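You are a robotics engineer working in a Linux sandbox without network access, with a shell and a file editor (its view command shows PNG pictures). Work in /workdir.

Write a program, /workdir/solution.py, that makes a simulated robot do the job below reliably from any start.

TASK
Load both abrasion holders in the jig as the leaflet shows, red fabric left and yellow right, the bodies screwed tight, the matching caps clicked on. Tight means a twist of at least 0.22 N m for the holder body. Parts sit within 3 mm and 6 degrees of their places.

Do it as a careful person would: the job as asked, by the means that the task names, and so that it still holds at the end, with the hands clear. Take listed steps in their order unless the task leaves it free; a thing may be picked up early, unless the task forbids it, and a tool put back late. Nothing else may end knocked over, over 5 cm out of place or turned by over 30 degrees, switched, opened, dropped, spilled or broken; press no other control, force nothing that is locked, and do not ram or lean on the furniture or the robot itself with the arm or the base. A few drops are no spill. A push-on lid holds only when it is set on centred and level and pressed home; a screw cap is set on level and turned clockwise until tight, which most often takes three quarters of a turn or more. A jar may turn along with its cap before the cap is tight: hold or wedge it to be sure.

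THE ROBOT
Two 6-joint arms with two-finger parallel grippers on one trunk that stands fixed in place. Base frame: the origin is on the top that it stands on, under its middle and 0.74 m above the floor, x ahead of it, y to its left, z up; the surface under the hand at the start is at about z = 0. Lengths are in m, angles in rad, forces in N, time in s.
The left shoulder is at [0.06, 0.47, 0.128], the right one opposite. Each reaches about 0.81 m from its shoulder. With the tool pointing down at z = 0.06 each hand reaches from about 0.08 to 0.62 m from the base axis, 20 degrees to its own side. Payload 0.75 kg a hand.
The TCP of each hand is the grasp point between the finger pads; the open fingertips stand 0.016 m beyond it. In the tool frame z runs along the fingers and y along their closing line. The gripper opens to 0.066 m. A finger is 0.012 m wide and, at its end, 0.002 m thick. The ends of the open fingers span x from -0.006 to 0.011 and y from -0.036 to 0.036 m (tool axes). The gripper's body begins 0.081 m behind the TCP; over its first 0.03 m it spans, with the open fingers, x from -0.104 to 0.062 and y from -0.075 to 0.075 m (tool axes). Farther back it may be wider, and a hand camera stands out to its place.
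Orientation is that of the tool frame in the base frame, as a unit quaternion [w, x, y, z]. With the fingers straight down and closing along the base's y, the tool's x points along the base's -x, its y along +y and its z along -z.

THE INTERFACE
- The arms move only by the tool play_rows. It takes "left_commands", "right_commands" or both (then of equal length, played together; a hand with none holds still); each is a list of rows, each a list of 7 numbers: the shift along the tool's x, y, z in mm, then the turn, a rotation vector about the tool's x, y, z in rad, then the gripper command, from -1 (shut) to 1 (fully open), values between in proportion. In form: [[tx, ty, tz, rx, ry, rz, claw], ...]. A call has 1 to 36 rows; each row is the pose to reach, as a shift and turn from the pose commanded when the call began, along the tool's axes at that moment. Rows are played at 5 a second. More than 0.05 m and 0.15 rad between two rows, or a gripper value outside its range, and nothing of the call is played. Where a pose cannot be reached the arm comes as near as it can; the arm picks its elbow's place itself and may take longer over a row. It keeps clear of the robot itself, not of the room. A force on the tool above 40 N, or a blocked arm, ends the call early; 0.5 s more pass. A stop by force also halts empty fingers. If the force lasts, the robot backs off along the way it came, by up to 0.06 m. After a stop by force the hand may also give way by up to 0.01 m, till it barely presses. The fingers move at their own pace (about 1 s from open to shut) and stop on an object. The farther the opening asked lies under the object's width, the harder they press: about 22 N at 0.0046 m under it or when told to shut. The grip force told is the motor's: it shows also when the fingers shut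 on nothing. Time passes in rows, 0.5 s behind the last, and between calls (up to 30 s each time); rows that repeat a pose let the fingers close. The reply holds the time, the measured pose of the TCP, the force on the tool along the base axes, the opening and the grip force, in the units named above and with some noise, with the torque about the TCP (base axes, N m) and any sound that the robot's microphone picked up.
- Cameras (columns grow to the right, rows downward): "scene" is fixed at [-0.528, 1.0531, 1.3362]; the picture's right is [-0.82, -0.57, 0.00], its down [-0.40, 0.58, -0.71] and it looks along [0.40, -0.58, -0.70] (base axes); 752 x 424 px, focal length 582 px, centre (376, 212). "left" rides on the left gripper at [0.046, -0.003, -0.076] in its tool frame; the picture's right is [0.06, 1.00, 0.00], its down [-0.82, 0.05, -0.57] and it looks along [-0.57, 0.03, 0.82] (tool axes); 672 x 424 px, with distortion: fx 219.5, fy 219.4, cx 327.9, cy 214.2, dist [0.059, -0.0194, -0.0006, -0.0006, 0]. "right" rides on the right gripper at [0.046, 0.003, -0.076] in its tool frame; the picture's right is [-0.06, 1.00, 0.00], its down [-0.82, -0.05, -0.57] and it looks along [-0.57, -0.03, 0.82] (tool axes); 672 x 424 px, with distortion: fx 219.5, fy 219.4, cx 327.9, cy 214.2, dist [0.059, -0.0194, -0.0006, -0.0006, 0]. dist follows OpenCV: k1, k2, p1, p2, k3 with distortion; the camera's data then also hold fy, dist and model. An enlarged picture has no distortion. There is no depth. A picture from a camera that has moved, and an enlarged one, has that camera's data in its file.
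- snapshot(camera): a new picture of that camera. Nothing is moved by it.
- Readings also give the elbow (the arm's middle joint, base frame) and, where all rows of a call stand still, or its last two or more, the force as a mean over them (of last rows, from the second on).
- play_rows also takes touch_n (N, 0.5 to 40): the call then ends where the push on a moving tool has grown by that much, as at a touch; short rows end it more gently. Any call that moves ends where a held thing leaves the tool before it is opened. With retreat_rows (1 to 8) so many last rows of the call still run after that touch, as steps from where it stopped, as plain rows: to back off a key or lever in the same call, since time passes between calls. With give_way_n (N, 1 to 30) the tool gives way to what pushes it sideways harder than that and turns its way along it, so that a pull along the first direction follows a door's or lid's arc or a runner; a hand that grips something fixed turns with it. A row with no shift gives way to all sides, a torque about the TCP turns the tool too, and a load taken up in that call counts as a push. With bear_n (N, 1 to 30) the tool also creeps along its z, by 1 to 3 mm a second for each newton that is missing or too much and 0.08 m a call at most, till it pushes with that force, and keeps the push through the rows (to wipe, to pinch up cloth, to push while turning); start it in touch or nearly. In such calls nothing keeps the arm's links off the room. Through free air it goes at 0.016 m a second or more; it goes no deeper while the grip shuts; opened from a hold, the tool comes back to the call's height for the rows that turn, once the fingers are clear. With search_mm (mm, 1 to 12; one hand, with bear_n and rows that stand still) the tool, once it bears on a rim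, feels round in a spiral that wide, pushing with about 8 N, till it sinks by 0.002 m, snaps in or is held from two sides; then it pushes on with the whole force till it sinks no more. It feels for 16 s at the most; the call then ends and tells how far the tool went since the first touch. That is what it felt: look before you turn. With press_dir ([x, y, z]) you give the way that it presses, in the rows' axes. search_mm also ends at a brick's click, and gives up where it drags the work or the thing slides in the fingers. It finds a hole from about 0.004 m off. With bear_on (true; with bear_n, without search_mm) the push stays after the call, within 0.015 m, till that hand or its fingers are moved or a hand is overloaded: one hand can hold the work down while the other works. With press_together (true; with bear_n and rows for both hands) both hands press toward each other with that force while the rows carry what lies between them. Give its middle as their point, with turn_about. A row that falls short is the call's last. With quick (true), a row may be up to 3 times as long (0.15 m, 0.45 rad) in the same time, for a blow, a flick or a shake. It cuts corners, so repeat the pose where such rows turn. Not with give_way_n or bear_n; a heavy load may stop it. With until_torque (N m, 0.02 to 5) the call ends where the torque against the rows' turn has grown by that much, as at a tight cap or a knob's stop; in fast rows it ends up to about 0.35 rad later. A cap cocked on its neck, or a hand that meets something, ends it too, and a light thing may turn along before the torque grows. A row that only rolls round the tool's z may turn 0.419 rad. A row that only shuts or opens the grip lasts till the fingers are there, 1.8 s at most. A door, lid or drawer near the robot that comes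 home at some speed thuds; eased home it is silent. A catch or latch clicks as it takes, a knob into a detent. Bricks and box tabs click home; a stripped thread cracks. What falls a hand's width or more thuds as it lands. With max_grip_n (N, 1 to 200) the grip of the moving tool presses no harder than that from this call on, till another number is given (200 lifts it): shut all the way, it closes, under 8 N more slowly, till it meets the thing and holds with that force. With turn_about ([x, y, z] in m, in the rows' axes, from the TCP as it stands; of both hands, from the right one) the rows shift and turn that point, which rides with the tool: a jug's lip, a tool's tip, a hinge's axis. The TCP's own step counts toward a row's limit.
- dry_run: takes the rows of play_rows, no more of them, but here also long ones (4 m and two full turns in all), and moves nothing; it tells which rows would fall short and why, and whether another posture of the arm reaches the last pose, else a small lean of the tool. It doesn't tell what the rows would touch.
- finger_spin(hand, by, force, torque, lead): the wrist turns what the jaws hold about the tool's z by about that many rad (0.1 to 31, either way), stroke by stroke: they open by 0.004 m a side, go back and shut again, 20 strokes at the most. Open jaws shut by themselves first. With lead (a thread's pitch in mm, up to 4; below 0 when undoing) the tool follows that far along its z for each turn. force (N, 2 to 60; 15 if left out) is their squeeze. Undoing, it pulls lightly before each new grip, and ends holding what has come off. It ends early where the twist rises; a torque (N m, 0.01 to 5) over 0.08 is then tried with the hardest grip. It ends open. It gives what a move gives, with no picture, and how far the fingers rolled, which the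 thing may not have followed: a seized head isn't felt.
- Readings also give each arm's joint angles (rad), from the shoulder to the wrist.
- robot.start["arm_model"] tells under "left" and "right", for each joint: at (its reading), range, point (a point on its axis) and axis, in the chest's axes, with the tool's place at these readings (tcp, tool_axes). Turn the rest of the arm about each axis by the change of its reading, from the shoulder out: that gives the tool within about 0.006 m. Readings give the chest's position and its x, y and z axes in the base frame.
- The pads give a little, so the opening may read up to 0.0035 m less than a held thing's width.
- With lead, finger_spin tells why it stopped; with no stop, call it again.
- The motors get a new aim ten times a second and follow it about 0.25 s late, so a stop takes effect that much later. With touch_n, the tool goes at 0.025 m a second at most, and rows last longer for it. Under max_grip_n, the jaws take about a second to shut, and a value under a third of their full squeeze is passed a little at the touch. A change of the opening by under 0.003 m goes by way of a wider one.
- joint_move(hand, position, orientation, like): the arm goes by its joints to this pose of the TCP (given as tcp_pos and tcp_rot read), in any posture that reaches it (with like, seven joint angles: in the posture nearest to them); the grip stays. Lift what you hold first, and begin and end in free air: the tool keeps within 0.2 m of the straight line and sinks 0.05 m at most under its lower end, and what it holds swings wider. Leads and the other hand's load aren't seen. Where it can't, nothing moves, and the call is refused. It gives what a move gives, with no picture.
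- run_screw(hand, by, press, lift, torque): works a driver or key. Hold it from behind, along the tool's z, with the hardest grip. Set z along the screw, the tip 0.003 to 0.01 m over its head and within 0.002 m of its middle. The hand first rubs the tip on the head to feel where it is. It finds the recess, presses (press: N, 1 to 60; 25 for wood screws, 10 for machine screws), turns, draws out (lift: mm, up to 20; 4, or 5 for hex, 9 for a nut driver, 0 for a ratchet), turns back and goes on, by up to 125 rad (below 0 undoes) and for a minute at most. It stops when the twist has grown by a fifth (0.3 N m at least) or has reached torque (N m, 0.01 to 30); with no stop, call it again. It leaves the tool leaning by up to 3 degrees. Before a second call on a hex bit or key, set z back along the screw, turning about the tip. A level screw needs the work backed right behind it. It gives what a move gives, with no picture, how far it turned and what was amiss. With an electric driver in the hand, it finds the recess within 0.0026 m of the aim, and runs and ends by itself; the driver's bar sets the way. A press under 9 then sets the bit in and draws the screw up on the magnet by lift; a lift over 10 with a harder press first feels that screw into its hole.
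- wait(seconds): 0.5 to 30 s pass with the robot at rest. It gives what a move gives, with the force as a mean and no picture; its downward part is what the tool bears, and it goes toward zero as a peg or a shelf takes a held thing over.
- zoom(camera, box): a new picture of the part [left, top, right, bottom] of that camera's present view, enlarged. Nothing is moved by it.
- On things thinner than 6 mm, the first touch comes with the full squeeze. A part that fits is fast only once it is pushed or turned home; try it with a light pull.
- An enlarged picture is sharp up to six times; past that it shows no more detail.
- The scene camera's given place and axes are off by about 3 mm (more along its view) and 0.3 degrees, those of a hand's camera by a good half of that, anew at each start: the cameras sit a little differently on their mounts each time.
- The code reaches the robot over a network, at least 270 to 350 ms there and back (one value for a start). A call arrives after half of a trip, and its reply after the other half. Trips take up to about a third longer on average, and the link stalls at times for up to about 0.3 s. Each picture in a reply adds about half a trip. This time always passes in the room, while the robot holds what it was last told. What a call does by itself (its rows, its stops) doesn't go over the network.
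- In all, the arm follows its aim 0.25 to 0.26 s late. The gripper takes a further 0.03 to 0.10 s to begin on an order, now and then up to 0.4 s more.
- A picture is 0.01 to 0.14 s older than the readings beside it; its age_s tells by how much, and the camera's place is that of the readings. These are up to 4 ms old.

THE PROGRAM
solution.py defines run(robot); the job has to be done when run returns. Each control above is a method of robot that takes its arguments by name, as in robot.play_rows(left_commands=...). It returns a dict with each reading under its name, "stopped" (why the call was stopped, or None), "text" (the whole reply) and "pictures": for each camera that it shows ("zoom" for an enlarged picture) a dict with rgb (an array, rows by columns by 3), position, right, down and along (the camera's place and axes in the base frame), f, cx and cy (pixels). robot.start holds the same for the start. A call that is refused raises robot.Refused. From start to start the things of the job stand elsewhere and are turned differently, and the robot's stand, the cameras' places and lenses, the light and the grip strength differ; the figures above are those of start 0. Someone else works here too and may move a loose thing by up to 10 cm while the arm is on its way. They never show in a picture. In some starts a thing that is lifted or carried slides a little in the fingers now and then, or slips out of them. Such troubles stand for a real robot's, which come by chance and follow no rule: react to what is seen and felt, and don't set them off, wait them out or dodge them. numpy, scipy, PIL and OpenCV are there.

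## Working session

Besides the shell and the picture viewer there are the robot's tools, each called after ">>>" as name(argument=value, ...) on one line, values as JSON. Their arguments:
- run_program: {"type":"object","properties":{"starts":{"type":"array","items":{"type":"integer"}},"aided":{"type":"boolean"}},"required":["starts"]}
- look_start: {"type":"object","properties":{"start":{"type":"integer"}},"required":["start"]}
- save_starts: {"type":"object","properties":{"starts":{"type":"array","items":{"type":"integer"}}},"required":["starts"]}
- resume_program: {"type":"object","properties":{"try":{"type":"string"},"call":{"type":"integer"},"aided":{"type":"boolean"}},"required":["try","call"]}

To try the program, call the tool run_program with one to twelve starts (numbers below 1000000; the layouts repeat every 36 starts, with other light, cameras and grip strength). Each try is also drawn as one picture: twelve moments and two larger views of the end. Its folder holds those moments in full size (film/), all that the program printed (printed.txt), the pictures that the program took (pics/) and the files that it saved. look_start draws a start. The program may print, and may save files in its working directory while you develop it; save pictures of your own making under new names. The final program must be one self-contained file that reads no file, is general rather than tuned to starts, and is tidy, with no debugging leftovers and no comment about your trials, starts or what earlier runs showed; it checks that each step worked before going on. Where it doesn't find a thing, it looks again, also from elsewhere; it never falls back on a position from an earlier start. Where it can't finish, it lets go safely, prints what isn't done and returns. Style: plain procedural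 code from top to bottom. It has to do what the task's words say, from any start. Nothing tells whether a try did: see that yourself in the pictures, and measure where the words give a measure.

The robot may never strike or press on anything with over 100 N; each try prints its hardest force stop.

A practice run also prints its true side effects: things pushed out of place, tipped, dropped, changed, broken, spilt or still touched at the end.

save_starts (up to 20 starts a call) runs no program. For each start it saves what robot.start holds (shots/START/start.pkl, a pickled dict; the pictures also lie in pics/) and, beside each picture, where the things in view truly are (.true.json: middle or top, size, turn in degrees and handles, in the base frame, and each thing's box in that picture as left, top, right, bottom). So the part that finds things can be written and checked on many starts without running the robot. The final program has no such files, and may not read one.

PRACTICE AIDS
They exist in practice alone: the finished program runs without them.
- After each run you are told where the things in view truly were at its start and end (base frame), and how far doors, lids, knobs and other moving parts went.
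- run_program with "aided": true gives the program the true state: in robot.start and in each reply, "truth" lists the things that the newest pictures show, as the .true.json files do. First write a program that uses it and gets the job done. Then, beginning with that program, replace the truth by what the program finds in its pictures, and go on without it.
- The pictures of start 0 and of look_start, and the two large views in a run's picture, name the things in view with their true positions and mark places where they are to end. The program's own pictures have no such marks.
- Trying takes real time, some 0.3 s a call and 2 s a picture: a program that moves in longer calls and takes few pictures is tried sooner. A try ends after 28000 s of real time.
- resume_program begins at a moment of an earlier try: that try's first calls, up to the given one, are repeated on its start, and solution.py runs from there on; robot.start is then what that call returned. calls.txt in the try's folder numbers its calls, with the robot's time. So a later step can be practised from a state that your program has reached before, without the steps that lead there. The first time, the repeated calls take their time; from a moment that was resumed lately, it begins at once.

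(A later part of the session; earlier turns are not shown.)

>>> run_program(starts=[4,11,13,15,16,18,19,36,37,39,43,50], aided=true)

```text
start 4: the program ran to its end; ended at 128 s after 57 calls; force stops 0; side effects: ab ring0 is still touched; picture: runs/021_start4/film.png
truly, at the start (base frame, m): ring nut middle [0.112, 0.093, 0.007], turned -80.0 degrees; red fabric disc middle [0.364, -0.141, 0.02], turned 89.0 degrees; foam disc middle [0.366, 0.121, 0.021], turned 90.0 degrees; steel insert middle [0.248, 0.16, 0.009], turned -87.0 degrees; spindle middle [0.362, -0.014, 0.051], turned 90.0 degrees; loading weight middle [0.251, 0.279, 0.012], turned -78.0 degrees; ring nut middle [0.284, -0.217, 0.007], turned -110.0 degrees; yellow fabric disc middle [0.362, 0.055, 0.02], turned 90.0 degrees; foam disc middle [0.362, -0.205, 0.021], turned 90.0 degrees; steel insert middle [0.196, -0.426, 0.009], turned 167.0 degrees; spindle middle [0.362, -0.066, 0.051], turned 90.0 degrees; loading weight middle [0.428, -0.311, 0.012], turned -8.0 degrees; holder body middle [0.158, 0.274, 0.021], turned 64.0 degrees; red marker cap middle [0.137, -0.143, 0.008], turned -99.0 degrees; holder body middle [0.372, -0.506, 0.021], turned -1.0 degrees; yellow marker cap middle [0.126, -0.017, 0.008], turned 174.0 degrees
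truly, at the end (base frame, m): ring nut middle [0.262, 0.013, 0.041], turned -30.0 degrees; red fabric disc middle [0.364, -0.141, 0.02], turned 89.0 degrees; foam disc middle [0.366, 0.121, 0.021], turned 90.0 degrees; steel insert middle [0.248, 0.16, 0.009], turned -87.0 degrees; spindle middle [0.362, -0.014, 0.051], turned 90.0 degrees; loading weight middle [0.251, 0.279, 0.012], turned -78.0 degrees; ring nut middle [0.284, -0.217, 0.007], turned -110.0 degrees; yellow fabric disc middle [0.362, 0.055, 0.02], turned 90.0 degrees; foam disc middle [0.362, -0.205, 0.021], turned 90.0 degrees; steel insert middle [0.196, -0.426, 0.009], turned 167.0 degrees; spindle middle [0.362, -0.066, 0.051], turned 90.0 degrees; loading weight middle [0.428, -0.311, 0.012], turned -8.0 degrees; holder body middle [0.158, 0.274, 0.021], turned 64.0 degrees; red marker cap middle [0.137, -0.143, 0.008], turned -99.0 degrees; holder body middle [0.372, -0.506, 0.021], turned -1.0 degrees; yellow marker cap middle [0.126, -0.017, 0.008], turned 174.0 degrees
CRASH ['File "solution.py", line 758, in edge_matches', 'File "solution.py", line 742, in free_edges'] AttributeError("'types.SimpleNamespace' object has no attribute 'hidden'")

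start 11: the program ran to its end; ended at 125 s after 58 calls; force stops 0; side effects: ab ring0 is still touched; picture: runs/021_start11/film.png
truly, at the start (base frame, m): ring nut middle [0.175, -0.123, 0.007], turned -82.0 degrees; red fabric disc middle [0.36, -0.138, 0.02], turned 89.0 degrees; foam disc middle [0.362, 0.126, 0.021], turned 89.0 degrees; steel insert middle [0.255, 0.181, 0.009], turned -92.0 degrees; spindle middle [0.362, -0.014, 0.051], turned 90.0 degrees; loading weight middle [0.128, 0.035, 0.012], turned -46.0 degrees; ring nut middle [0.192, -0.471, 0.007], turned 144.0 degrees; yellow fabric disc middle [0.363, 0.041, 0.018], turned 85.0 degrees; foam disc middle [0.36, -0.194, 0.021], turned 94.0 degrees; steel insert middle [0.177, -0.31, 0.009], turned -155.0 degrees; spindle middle [0.362, -0.066, 0.051], turned 90.0 degrees; loading weight middle [0.413, -0.462, 0.012], turned -136.0 degrees; holder body middle [0.184, 0.142, 0.021], turned -100.0 degrees; red marker cap middle [0.486, -0.298, 0.008], turned -25.0 degrees; holder body middle [0.138, -0.227, 0.021], turned -100.0 degrees; yellow marker cap middle [0.491, 0.221, 0.008], turned -27.0 degrees
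truly, at the end (base frame, m): ring nut middle [0.261, 0.007, 0.045], turned -150.0 degrees; red fabric disc middle [0.36, -0.138, 0.02], turned 89.0 degrees; foam disc middle [0.362, 0.126, 0.021], turned 89.0 degrees; spindle middle [0.362, -0.014, 0.051], turned 90.0 degrees; loading weight middle [0.128, 0.035, 0.012], turned -46.0 degrees; ring nut middle [0.192, -0.471, 0.007], turned 144.0 degrees; yellow fabric disc middle [0.363, 0.041, 0.018], turned 85.0 degrees; foam disc middle [0.36, -0.194, 0.021], turned 94.0 degrees; steel insert middle [0.177, -0.31, 0.009], turned -155.0 degrees; spindle middle [0.362, -0.066, 0.051], turned 90.0 degrees; loading weight middle [0.413, -0.462, 0.012], turned -136.0 degrees; holder body middle [0.184, 0.142, 0.021], turned -100.0 degrees; red marker cap middle [0.486, -0.298, 0.008], turned -25.0 degrees; holder body middle [0.138, -0.227, 0.021], turned -100.0 degrees; yellow marker cap middle [0.491, 0.221, 0.008], turned -27.0 degrees; leaflet middle [0.506, -0.023, 0.133], turned -88.0 degrees
CRASH ['File "solution.py", line 758, in edge_matches', 'File "solution.py", line 742, in free_edges'] AttributeError("'types.SimpleNamespace' object has no attribute 'hidden'")

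start 13: the program ran to its end; ended at 127 s after 58 calls; force stops 0; side effects: ab ring0 is still touched; picture: runs/021_start13/film.png
truly, at the start (base frame, m): ring nut middle [0.113, 0.02, 0.007], turned 64.0 degrees; red fabric disc middle [0.364, -0.02, 0.017], turned 98.0 degrees; foam disc middle [0.362, 0.21, 0.018], turned 82.0 degrees; steel insert middle [0.416, 0.392, 0.009], turned -34.0 degrees; spindle middle [0.362, 0.086, 0.051], turned 90.0 degrees; loading weight middle [0.386, 0.301, 0.012], turned 161.0 degrees; ring nut middle [0.058, -0.144, 0.007], turned -1.0 degrees; yellow fabric disc middle [0.362, 0.155, 0.02], turned 90.0 degrees; foam disc middle [0.362, -0.105, 0.021], turned 90.0 degrees; steel insert middle [0.274, -0.404, 0.009], turned 39.0 degrees; spindle middle [0.362, 0.034, 0.051], turned 90.0 degrees; loading weight middle [0.298, -0.279, 0.012], turned -4.0 degrees; holder body middle [0.28, 0.422, 0.021], turned 154.0 degrees; red marker cap middle [0.419, 0.062, 0.008], turned 32.0 degrees; holder body middle [0.244, -0.137, 0.021], turned 167.0 degrees; yellow marker cap middle [0.128, 0.235, 0.008], turned 115.0 degrees
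truly, at the end (base frame, m): ring nut middle [0.261, 0.113, 0.048], turned 30.0 degrees; red fabric disc middle [0.364, -0.02, 0.017], turned 98.0 degrees; foam disc middle [0.362, 0.21, 0.018], turned 82.0 degrees; steel insert middle [0.416, 0.392, 0.009], turned -34.0 degrees; spindle middle [0.362, 0.086, 0.051], turned 90.0 degrees; loading weight middle [0.386, 0.301, 0.012], turned 161.0 degrees; ring nut middle [0.058, -0.144, 0.007], turned -1.0 degrees; yellow fabric disc middle [0.362, 0.155, 0.02], turned 90.0 degrees; foam disc middle [0.362, -0.105, 0.021], turned 90.0 degrees; steel insert middle [0.274, -0.404, 0.009], turned 39.0 degrees; spindle middle [0.362, 0.034, 0.051], turned 90.0 degrees; loading weight middle [0.298, -0.279, 0.012], turned -4.0 degrees; red marker cap middle [0.419, 0.062, 0.008], turned 32.0 degrees; holder body middle [0.244, -0.137, 0.021], turned 167.0 degrees; yellow marker cap middle [0.128, 0.235, 0.008], turned 115.0 degrees; leaflet middle [0.574, -0.052, 0.133], turned -94.0 degrees
CRASH ['File "solution.py", line 758, in edge_matches', 'File "solution.py", line 742, in free_edges'] AttributeError("'types.SimpleNamespace' object has no attribute 'hidden'")

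start 15: the program ran to its end; ended at 129 s after 58 calls; force stops 0; side effects: ab ring0 is still touched; picture: runs/021_start15/film.png
truly, at the start (base frame, m): ring nut middle [0.292, 0.342, 0.007], turned -31.0 degrees; red fabric disc middle [0.364, -0.136, 0.02], turned 89.0 degrees; foam disc middle [0.363, 0.109, 0.017], turned 84.0 degrees; steel insert middle [0.193, -0.092, 0.009], turned 83.0 degrees; spindle middle [0.362, -0.014, 0.051], turned 90.0 degrees; loading weight middle [0.235, 0.221, 0.012], turned -74.0 degrees; ring nut middle [0.091, -0.08, 0.007], turned -159.0 degrees; yellow fabric disc middle [0.362, 0.055, 0.02], turned 90.0 degrees; foam disc middle [0.362, -0.198, 0.021], turned 88.0 degrees; steel insert middle [0.199, -0.218, 0.009], turned 176.0 degrees; spindle middle [0.362, -0.066, 0.051], turned 90.0 degrees; loading weight middle [0.26, -0.472, 0.012], turned -170.0 degrees; holder body middle [0.457, 0.284, 0.021], turned 79.0 degrees; red marker cap middle [0.225, -0.286, 0.008], turned 158.0 degrees; holder body middle [0.324, -0.394, 0.021], turned 10.0 degrees; yellow marker cap middle [0.093, 0.191, 0.008], turned -138.0 degrees
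truly, at the end (base frame, m): ring nut middle [0.264, 0.012, 0.046], turned -90.0 degrees; red fabric disc middle [0.364, -0.136, 0.02], turned 89.0 degrees; foam disc middle [0.363, 0.109, 0.017], turned 84.0 degrees; steel insert middle [0.193, -0.092, 0.009], turned 83.0 degrees; spindle middle [0.362, -0.014, 0.051], turned 90.0 degrees; loading weight middle [0.235, 0.221, 0.012], turned -74.0 degrees; ring nut middle [0.091, -0.08, 0.007], turned -159.0 degrees; yellow fabric disc middle [0.362, 0.055, 0.02], turned 90.0 degrees; foam disc middle [0.362, -0.198, 0.021], turned 88.0 degrees; steel insert middle [0.199, -0.218, 0.009], turned 176.0 degrees; spindle middle [0.362, -0.066, 0.051], turned 90.0 degrees; loading weight middle [0.26, -0.472, 0.012], turned -170.0 degrees; holder body middle [0.457, 0.284, 0.021], turned 79.0 degrees; red marker cap middle [0.225, -0.286, 0.008], turned 158.0 degrees; holder body middle [0.324, -0.394, 0.021], turned 10.0 degrees; yellow marker cap middle [0.093, 0.191, 0.008], turned -138.0 degrees
CRASH ['File "solution.py", line 758, in edge_matches', 'File "solution.py", line 742, in free_edges'] AttributeError("'types.SimpleNamespace' object has no attribute 'hidden'")

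start 16: the program ran to its end; ended at 122 s after 57 calls; force stops 0; side effects: ab ring0 is still touched; picture: runs/021_start16/film.png
truly, at the start (base frame, m): ring nut middle [0.34, 0.385, 0.007], turned 64.0 degrees; red fabric disc middle [0.362, -0.039, 0.02], turned 94.0 degrees; foam disc middle [0.36, 0.219, 0.021], turned 91.0 degrees; steel insert middle [0.294, 0.225, 0.009], turned -165.0 degrees; spindle middle [0.362, 0.086, 0.051], turned 90.0 degrees; loading weight middle [0.14, 0.197, 0.012], turned -95.0 degrees; ring nut middle [0.148, 0.035, 0.007], turned -108.0 degrees; yellow fabric disc middle [0.361, 0.156, 0.02], turned 88.0 degrees; foam disc middle [0.362, -0.105, 0.021], turned 90.0 degrees; steel insert middle [0.108, -0.209, 0.009], turned 94.0 degrees; spindle middle [0.362, 0.034, 0.051], turned 90.0 degrees; loading weight middle [0.32, -0.194, 0.012], turned -104.0 degrees; holder body middle [0.233, 0.374, 0.021], turned -176.0 degrees; red marker cap middle [0.285, -0.083, 0.008], turned 159.0 degrees; holder body middle [0.305, -0.32, 0.021], turned 8.0 degrees; yellow marker cap middle [0.078, 0.335, 0.008], turned 144.0 degrees
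truly, at the end (base frame, m): ring nut middle [0.261, 0.112, 0.043], turned -31.0 degrees; red fabric disc middle [0.362, -0.039, 0.02], turned 94.0 degrees; foam disc middle [0.36, 0.219, 0.021], turned 91.0 degrees; steel insert middle [0.294, 0.225, 0.009], turned -165.0 degrees; spindle middle [0.362, 0.086, 0.051], turned 90.0 degrees; loading weight middle [0.14, 0.197, 0.012], turned -95.0 degrees; ring nut middle [0.148, 0.035, 0.007], turned -108.0 degrees; yellow fabric disc middle [0.361, 0.156, 0.02], turned 88.0 degrees; foam disc middle [0.362, -0.105, 0.021], turned 90.0 degrees; steel insert middle [0.108, -0.209, 0.009], turned 94.0 degrees; spindle middle [0.362, 0.034, 0.051], turned 90.0 degrees; loading weight middle [0.32, -0.194, 0.012], turned -104.0 degrees; red marker cap middle [0.285, -0.083, 0.008], turned 159.0 degrees; holder body middle [0.305, -0.32, 0.021], turned 8.0 degrees; yellow marker cap middle [0.078, 0.335, 0.008], turned 144.0 degrees; leaflet middle [0.552, 0.129, 0.133], turned -88.0 degrees
CRASH ['File "solution.py", line 758, in edge_matches', 'File "solution.py", line 742, in free_edges'] AttributeError("'types.SimpleNamespace' object has no attribute 'hidden'")

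start 18: the program ran to its end; ended at 119 s after 56 calls; force stops 0; side effects: ab ring0 is still touched; picture: runs/021_start18/film.png
truly, at the start (base frame, m): ring nut middle [0.021, 0.145, 0.007], turned -47.0 degrees; red fabric disc middle [0.362, -0.135, 0.02], turned 90.0 degrees; foam disc middle [0.363, 0.117, 0.021], turned 89.0 degrees; steel insert middle [0.376, 0.198, 0.009], turned 22.0 degrees; spindle middle [0.362, -0.014, 0.051], turned 90.0 degrees; loading weight middle [0.267, 0.404, 0.012], turned 65.0 degrees; ring nut middle [0.192, -0.343, 0.007], turned -66.0 degrees; yellow fabric disc middle [0.362, 0.055, 0.02], turned 90.0 degrees; foam disc middle [0.36, -0.207, 0.021], turned 89.0 degrees; steel insert middle [0.277, -0.259, 0.009], turned 161.0 degrees; spindle middle [0.362, -0.066, 0.051], turned 90.0 degrees; loading weight middle [0.146, -0.106, 0.012], turned 115.0 degrees; holder body middle [0.279, 0.239, 0.021], turned -52.0 degrees; red marker cap middle [0.412, -0.165, 0.008], turned -133.0 degrees; holder body middle [0.015, -0.322, 0.021], turned -78.0 degrees; yellow marker cap middle [0.344, 0.303, 0.008], turned 59.0 degrees
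truly, at the end (base frame, m): ring nut middle [0.262, 0.013, 0.041], turned -30.0 degrees; red fabric disc middle [0.362, -0.135, 0.02], turned 90.0 degrees; foam disc middle [0.363, 0.117, 0.021], turned 89.0 degrees; steel insert middle [0.376, 0.198, 0.009], turned 22.0 degrees; spindle middle [0.362, -0.014, 0.051], turned 90.0 degrees; ring nut middle [0.192, -0.343, 0.007], turned -66.0 degrees; yellow fabric disc middle [0.362, 0.055, 0.02], turned 90.0 degrees; foam disc middle [0.36, -0.207, 0.021], turned 89.0 degrees; steel insert middle [0.277, -0.259, 0.009], turned 161.0 degrees; spindle middle [0.362, -0.066, 0.051], turned 90.0 degrees; loading weight middle [0.146, -0.106, 0.012], turned 115.0 degrees; holder body middle [0.279, 0.239, 0.021], turned -52.0 degrees; red marker cap middle [0.412, -0.165, 0.008], turned -133.0 degrees; holder body middle [0.015, -0.322, 0.021], turned -78.0 degrees; yellow marker cap middle [0.344, 0.303, 0.008], turned 59.0 degrees; leaflet middle [0.543, -0.132, 0.133], turned -88.0 degrees
CRASH ['File "solution.py", line 758, in edge_matches', 'File "solution.py", line 742, in free_edges'] AttributeError("'types.SimpleNamespace' object has no attribute 'hidden'")

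start 19: the program ran to its end; ended at 119 s after 56 calls; force stops 0; side effects: ab ring0 is still touched; picture: runs/021_start19/film.png
truly, at the start (base frame, m): ring nut middle [0.3, 0.297, 0.007], turned 55.0 degrees; red fabric disc middle [0.364, -0.032, 0.02], turned 85.0 degrees; foam disc middle [0.36, 0.217, 0.021], turned 87.0 degrees; steel insert middle [0.044, 0.331, 0.009], turned -124.0 degrees; spindle middle [0.362, 0.086, 0.051], turned 90.0 degrees; loading weight middle [0.515, 0.342, 0.012], turned -36.0 degrees; ring nut middle [0.152, -0.12, 0.007], turned -105.0 degrees; yellow fabric disc middle [0.362, 0.155, 0.02], turned 90.0 degrees; foam disc middle [0.36, -0.109, 0.021], turned 84.0 degrees; steel insert middle [0.156, 0.09, 0.009], turned 95.0 degrees; spindle middle [0.362, 0.034, 0.051], turned 90.0 degrees; loading weight middle [0.476, -0.273, 0.012], turned 45.0 degrees; holder body middle [0.182, 0.285, 0.021], turned -110.0 degrees; red marker cap middle [0.305, -0.357, 0.008], turned -70.0 degrees; holder body middle [0.235, -0.121, 0.021], turned 80.0 degrees; yellow marker cap middle [0.419, 0.077, 0.008], turned -67.0 degrees
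truly, at the end (base frame, m): ring nut middle [0.26, 0.114, 0.043], turned 30.0 degrees; red fabric disc middle [0.364, -0.032, 0.02], turned 85.0 degrees; foam disc middle [0.36, 0.217, 0.021], turned 87.0 degrees; steel insert middle [0.044, 0.331, 0.009], turned -124.0 degrees; spindle middle [0.362, 0.086, 0.051], turned 90.0 degrees; loading weight middle [0.515, 0.342, 0.012], turned -36.0 degrees; ring nut middle [0.152, -0.12, 0.007], turned -105.0 degrees; yellow fabric disc middle [0.362, 0.155, 0.02], turned 90.0 degrees; foam disc middle [0.36, -0.109, 0.021], turned 84.0 degrees; steel insert middle [0.156, 0.09, 0.009], turned 95.0 degrees; spindle middle [0.362, 0.034, 0.051], turned 90.0 degrees; loading weight middle [0.476, -0.273, 0.012], turned 45.0 degrees; holder body middle [0.182, 0.285, 0.021], turned -110.0 degrees; red marker cap middle [0.305, -0.357, 0.008], turned -70.0 degrees; holder body middle [0.235, -0.121, 0.021], turned 80.0 degrees; yellow marker cap middle [0.419, 0.077, 0.008], turned -67.0 degrees
CRASH ['File "solution.py", line 758, in edge_matches', 'File "solution.py", line 742, in free_edges'] AttributeError("'types.SimpleNamespace' object has no attribute 'hidden'")

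start 36: the program ran to its end; ended at 119 s after 56 calls; force stops 0; side effects: ab ring0 is still touched; picture: runs/021_start36/film.png
truly, at the start (base frame, m): ring nut middle [0.264, 0.15, 0.007], turned 140.0 degrees; red fabric disc middle [0.364, -0.125, 0.02], turned 87.0 degrees; foam disc middle [0.362, 0.125, 0.021], turned 90.0 degrees; steel insert middle [0.097, 0.006, 0.009], turned -170.0 degrees; spindle middle [0.362, -0.014, 0.051], turned 90.0 degrees; loading weight middle [0.34, 0.306, 0.012], turned -37.0 degrees; ring nut middle [0.467, -0.395, 0.007], turned -158.0 degrees; yellow fabric disc middle [0.362, 0.055, 0.02], turned 90.0 degrees; foam disc middle [0.362, -0.205, 0.021], turned 90.0 degrees; steel insert middle [0.153, -0.184, 0.009], turned 133.0 degrees; spindle middle [0.362, -0.066, 0.051], turned 90.0 degrees; loading weight middle [0.267, -0.407, 0.012], turned 76.0 degrees; holder body middle [0.07, 0.253, 0.021], turned 145.0 degrees; red marker cap middle [0.181, 0.006, 0.008], turned -2.0 degrees; holder body middle [0.029, -0.258, 0.021], turned -29.0 degrees; yellow marker cap middle [0.151, 0.18, 0.008], turned -9.0 degrees
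truly, at the end (base frame, m): ring nut middle [0.262, 0.015, 0.041], turned 146.0 degrees; red fabric disc middle [0.364, -0.125, 0.02], turned 87.0 degrees; foam disc middle [0.362, 0.125, 0.021], turned 90.0 degrees; steel insert middle [0.097, 0.006, 0.009], turned -170.0 degrees; spindle middle [0.362, -0.014, 0.051], turned 90.0 degrees; loading weight middle [0.34, 0.306, 0.012], turned -37.0 degrees; ring nut middle [0.467, -0.395, 0.007], turned -158.0 degrees; yellow fabric disc middle [0.362, 0.055, 0.02], turned 90.0 degrees; foam disc middle [0.362, -0.205, 0.021], turned 90.0 degrees; steel insert middle [0.153, -0.184, 0.009], turned 133.0 degrees; spindle middle [0.362, -0.066, 0.051], turned 90.0 degrees; loading weight middle [0.267, -0.407, 0.012], turned 76.0 degrees; holder body middle [0.07, 0.253, 0.021], turned 145.0 degrees; red marker cap middle [0.181, 0.006, 0.008], turned -2.0 degrees; holder body middle [0.029, -0.258, 0.021], turned -29.0 degrees; yellow marker cap middle [0.151, 0.18, 0.008], turned -9.0 degrees
CRASH ['File "solution.py", line 758, in edge_matches', 'File "solution.py", line 742, in free_edges'] AttributeError("'types.SimpleNamespace' object has no attribute 'hidden'")

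start 37: the program ran to its end; ended at 119 s after 56 calls; force stops 0; side effects: ab ring0 is still touched; picture: runs/021_start37/film.png
truly, at the start (base frame, m): ring nut middle [0.309, 0.294, 0.007], turned 82.0 degrees; red fabric disc middle [0.364, -0.018, 0.016], turned 92.0 degrees; foam disc middle [0.362, 0.225, 0.021], turned 90.0 degrees; steel insert middle [0.305, 0.445, 0.009], turned -112.0 degrees; spindle middle [0.362, 0.086, 0.051], turned 90.0 degrees; loading weight middle [0.065, 0.246, 0.012], turned -34.0 degrees; ring nut middle [0.31, -0.111, 0.007], turned -103.0 degrees; yellow fabric disc middle [0.362, 0.151, 0.02], turned 90.0 degrees; foam disc middle [0.361, -0.084, 0.015], turned 81.0 degrees; steel insert middle [0.138, -0.302, 0.009], turned -108.0 degrees; spindle middle [0.362, 0.034, 0.051], turned 90.0 degrees; loading weight middle [0.2, -0.217, 0.012], turned 87.0 degrees; holder body middle [0.501, 0.28, 0.021], turned 180.0 degrees; red marker cap middle [0.313, -0.023, 0.008], turned 6.0 degrees; holder body middle [0.136, 0.025, 0.021], turned 63.0 degrees; yellow marker cap middle [0.204, 0.275, 0.008], turned -129.0 degrees
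truly, at the end (base frame, m): ring nut middle [0.262, 0.114, 0.043], turned 30.0 degrees; red fabric disc middle [0.364, -0.018, 0.016], turned 92.0 degrees; foam disc middle [0.362, 0.225, 0.021], turned 90.0 degrees; steel insert middle [0.305, 0.445, 0.009], turned -112.0 degrees; spindle middle [0.362, 0.086, 0.051], turned 90.0 degrees; loading weight middle [0.065, 0.246, 0.012], turned -34.0 degrees; ring nut middle [0.31, -0.111, 0.007], turned -103.0 degrees; yellow fabric disc middle [0.362, 0.151, 0.02], turned 90.0 degrees; foam disc middle [0.361, -0.084, 0.015], turned 81.0 degrees; steel insert middle [0.138, -0.302, 0.009], turned -108.0 degrees; spindle middle [0.362, 0.034, 0.051], turned 90.0 degrees; loading weight middle [0.2, -0.217, 0.012], turned 87.0 degrees; holder body middle [0.501, 0.28, 0.021], turned 180.0 degrees; red marker cap middle [0.313, -0.023, 0.008], turned 6.0 degrees; holder body middle [0.136, 0.025, 0.021], turned 63.0 degrees; yellow marker cap middle [0.204, 0.275, 0.008], turned -129.0 degrees
CRASH ['File "solution.py", line 758, in edge_matches', 'File "solution.py", line 742, in free_edges'] AttributeError("'types.SimpleNamespace' object has no attribute 'hidden'")

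start 39: the program ran to its end; ended at 127 s after 58 calls; force stops 0; side effects: ab ring0 is still touched; picture: runs/021_start39/film.png
truly, at the start (base frame, m): ring nut middle [0.189, 0.137, 0.007], turned -108.0 degrees; red fabric disc middle [0.364, -0.112, 0.014], turned 91.0 degrees; foam disc middle [0.362, 0.125, 0.021], turned 90.0 degrees; steel insert middle [0.306, 0.3, 0.009], turned 20.0 degrees; spindle middle [0.362, -0.014, 0.051], turned 90.0 degrees; loading weight middle [0.148, -0.063, 0.012], turned -12.0 degrees; ring nut middle [0.05, -0.114, 0.007], turned 60.0 degrees; yellow fabric disc middle [0.362, 0.055, 0.02], turned 90.0 degrees; foam disc middle [0.363, -0.206, 0.021], turned 90.0 degrees; steel insert middle [0.299, -0.266, 0.009], turned -154.0 degrees; spindle middle [0.362, -0.066, 0.051], turned 90.0 degrees; loading weight middle [0.414, -0.325, 0.012], turned 107.0 degrees; holder body middle [0.11, 0.239, 0.021], turned -146.0 degrees; red marker cap middle [0.141, -0.322, 0.008], turned -161.0 degrees; holder body middle [0.29, -0.468, 0.021], turned 160.0 degrees; yellow marker cap middle [0.272, 0.242, 0.008], turned 141.0 degrees
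truly, at the end (base frame, m): ring nut middle [0.262, 0.015, 0.044], turned -90.0 degrees; red fabric disc middle [0.364, -0.112, 0.014], turned 91.0 degrees; foam disc middle [0.362, 0.125, 0.021], turned 90.0 degrees; steel insert middle [0.306, 0.3, 0.009], turned 20.0 degrees; spindle middle [0.362, -0.014, 0.051], turned 90.0 degrees; loading weight middle [0.148, -0.063, 0.012], turned -12.0 degrees; ring nut middle [0.05, -0.114, 0.007], turned 60.0 degrees; yellow fabric disc middle [0.362, 0.055, 0.02], turned 90.0 degrees; foam disc middle [0.363, -0.206, 0.021], turned 90.0 degrees; steel insert middle [0.299, -0.266, 0.009], turned -154.0 degrees; spindle middle [0.362, -0.066, 0.051], turned 90.0 degrees; loading weight middle [0.414, -0.325, 0.012], turned 107.0 degrees; holder body middle [0.11, 0.239, 0.021], turned -146.0 degrees; red marker cap middle [0.141, -0.322, 0.008], turned -161.0 degrees; holder body middle [0.29, -0.468, 0.021], turned 160.0 degrees; leaflet middle [0.571, 0.063, 0.133], turned -78.0 degrees
CRASH ['File "solution.py", line 758, in edge_matches', 'File "solution.py", line 742, in free_edges'] AttributeError("'types.SimpleNamespace' object has no attribute 'hidden'")

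start 43: the program ran to its end; ended at 247 s after 83 calls; force stops 0; side effects: ab ring0 is still touched; picture: runs/021_start43/film.png
truly, at the start (base frame, m): ring nut middle [0.405, 0.296, 0.007], turned 163.0 degrees; red fabric disc middle [0.313, -0.064, 0.015], turned 94.0 degrees; foam disc middle [0.308, 0.173, 0.021], turned 92.0 degrees; steel insert middle [0.183, 0.25, 0.009], turned 5.0 degrees; spindle middle [0.312, 0.036, 0.051], turned 90.0 degrees; loading weight middle [0.218, 0.186, 0.012], turned -94.0 degrees; ring nut middle [0.104, 0.003, 0.007], turned -125.0 degrees; yellow fabric disc middle [0.312, 0.097, 0.02], turned 90.0 degrees; foam disc middle [0.314, -0.137, 0.017], turned 98.0 degrees; steel insert middle [0.2, -0.228, 0.009], turned -52.0 degrees; spindle middle [0.312, -0.016, 0.051], turned 90.0 degrees; loading weight middle [0.079, -0.296, 0.012], turned -104.0 degrees; holder body middle [0.047, 0.295, 0.021], turned 22.0 degrees; red marker cap middle [0.353, -0.395, 0.008], turned -44.0 degrees; holder body middle [0.348, -0.286, 0.021], turned -115.0 degrees; yellow marker cap middle [0.26, 0.296, 0.008], turned -141.0 degrees
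truly, at the end (base frame, m): ring nut middle [0.211, 0.064, 0.045], turned -89.0 degrees; red fabric disc middle [0.313, -0.064, 0.015], turned 94.0 degrees; foam disc middle [0.308, 0.173, 0.021], turned 92.0 degrees; steel insert middle [0.183, 0.25, 0.009], turned 5.0 degrees; spindle middle [0.312, 0.036, 0.051], turned 90.0 degrees; loading weight middle [0.218, 0.186, 0.012], turned -94.0 degrees; ring nut middle [0.104, 0.003, 0.007], turned -125.0 degrees; yellow fabric disc middle [0.312, 0.097, 0.02], turned 90.0 degrees; foam disc middle [0.314, -0.137, 0.017], turned 98.0 degrees; steel insert middle [0.2, -0.228, 0.009], turned -52.0 degrees; spindle middle [0.312, -0.016, 0.051], turned 90.0 degrees; loading weight middle [0.079, -0.296, 0.012], turned -104.0 degrees; holder body middle [0.047, 0.295, 0.021], turned 22.0 degrees; red marker cap middle [0.353, -0.395, 0.008], turned -44.0 degrees; holder body middle [0.348, -0.286, 0.021], turned -115.0 degrees; yellow marker cap middle [0.26, 0.296, 0.008], turned -141.0 degrees
CRASH ['File "solution.py", line 758, in edge_matches', 'File "solution.py", line 742, in free_edges'] AttributeError("'types.SimpleNamespace' object has no attribute 'hidden'")

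start 50: the program ran to its end; ended at 123 s after 57 calls; force stops 0; side effects: ab ring0 is still touched; picture: runs/021_start50/film.png
truly, at the start (base frame, m): ring nut middle [0.124, 0.259, 0.007], turned 7.0 degrees; red fabric disc middle [0.362, -0.135, 0.02], turned 90.0 degrees; foam disc middle [0.361, 0.101, 0.015], turned 94.0 degrees; steel insert middle [0.255, 0.24, 0.009], turned -121.0 degrees; spindle middle [0.362, -0.014, 0.051], turned 90.0 degrees; loading weight middle [0.423, 0.238, 0.012], turned 114.0 degrees; ring nut middle [0.165, -0.039, 0.007], turned -170.0 degrees; yellow fabric disc middle [0.363, 0.041, 0.018], turned 96.0 degrees; foam disc middle [0.362, -0.205, 0.021], turned 90.0 degrees; steel insert middle [0.42, -0.176, 0.009], turned -99.0 degrees; spindle middle [0.362, -0.066, 0.051], turned 90.0 degrees; loading weight middle [0.161, -0.112, 0.012], turned -3.0 degrees; holder body middle [0.255, 0.33, 0.021], turned 48.0 degrees; red marker cap middle [0.363, -0.465, 0.008], turned 15.0 degrees; holder body middle [0.214, -0.434, 0.021], turned 66.0 degrees; yellow marker cap middle [0.244, 0.141, 0.008], turned -180.0 degrees
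truly, at the end (base frame, m): ring nut middle [0.261, 0.013, 0.044], turned 30.0 degrees; red fabric disc middle [0.362, -0.135, 0.02], turned 90.0 degrees; foam disc middle [0.361, 0.101, 0.015], turned 94.0 degrees; spindle middle [0.362, -0.014, 0.051], turned 90.0 degrees; loading weight middle [0.423, 0.238, 0.012], turned 114.0 degrees; ring nut middle [0.165, -0.039, 0.007], turned -170.0 degrees; yellow fabric disc middle [0.363, 0.041, 0.018], turned 96.0 degrees; foam disc middle [0.362, -0.205, 0.021], turned 90.0 degrees; steel insert middle [0.42, -0.176, 0.009], turned -99.0 degrees; spindle middle [0.362, -0.066, 0.051], turned 90.0 degrees; loading weight middle [0.161, -0.112, 0.012], turned -3.0 degrees; holder body middle [0.255, 0.33, 0.021], turned 48.0 degrees; red marker cap middle [0.363, -0.465, 0.008], turned 15.0 degrees; holder body middle [0.214, -0.434, 0.021], turned 66.0 degrees; yellow marker cap middle [0.244, 0.141, 0.008], turned -180.0 degrees; leaflet middle [0.585, -0.063, 0.133], turned -87.0 degrees
CRASH ['File "solution.py", line 758, in edge_matches', 'File "solution.py", line 742, in free_edges'] AttributeError("'types.SimpleNamespace' object has no attribute 'hidden'")
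```

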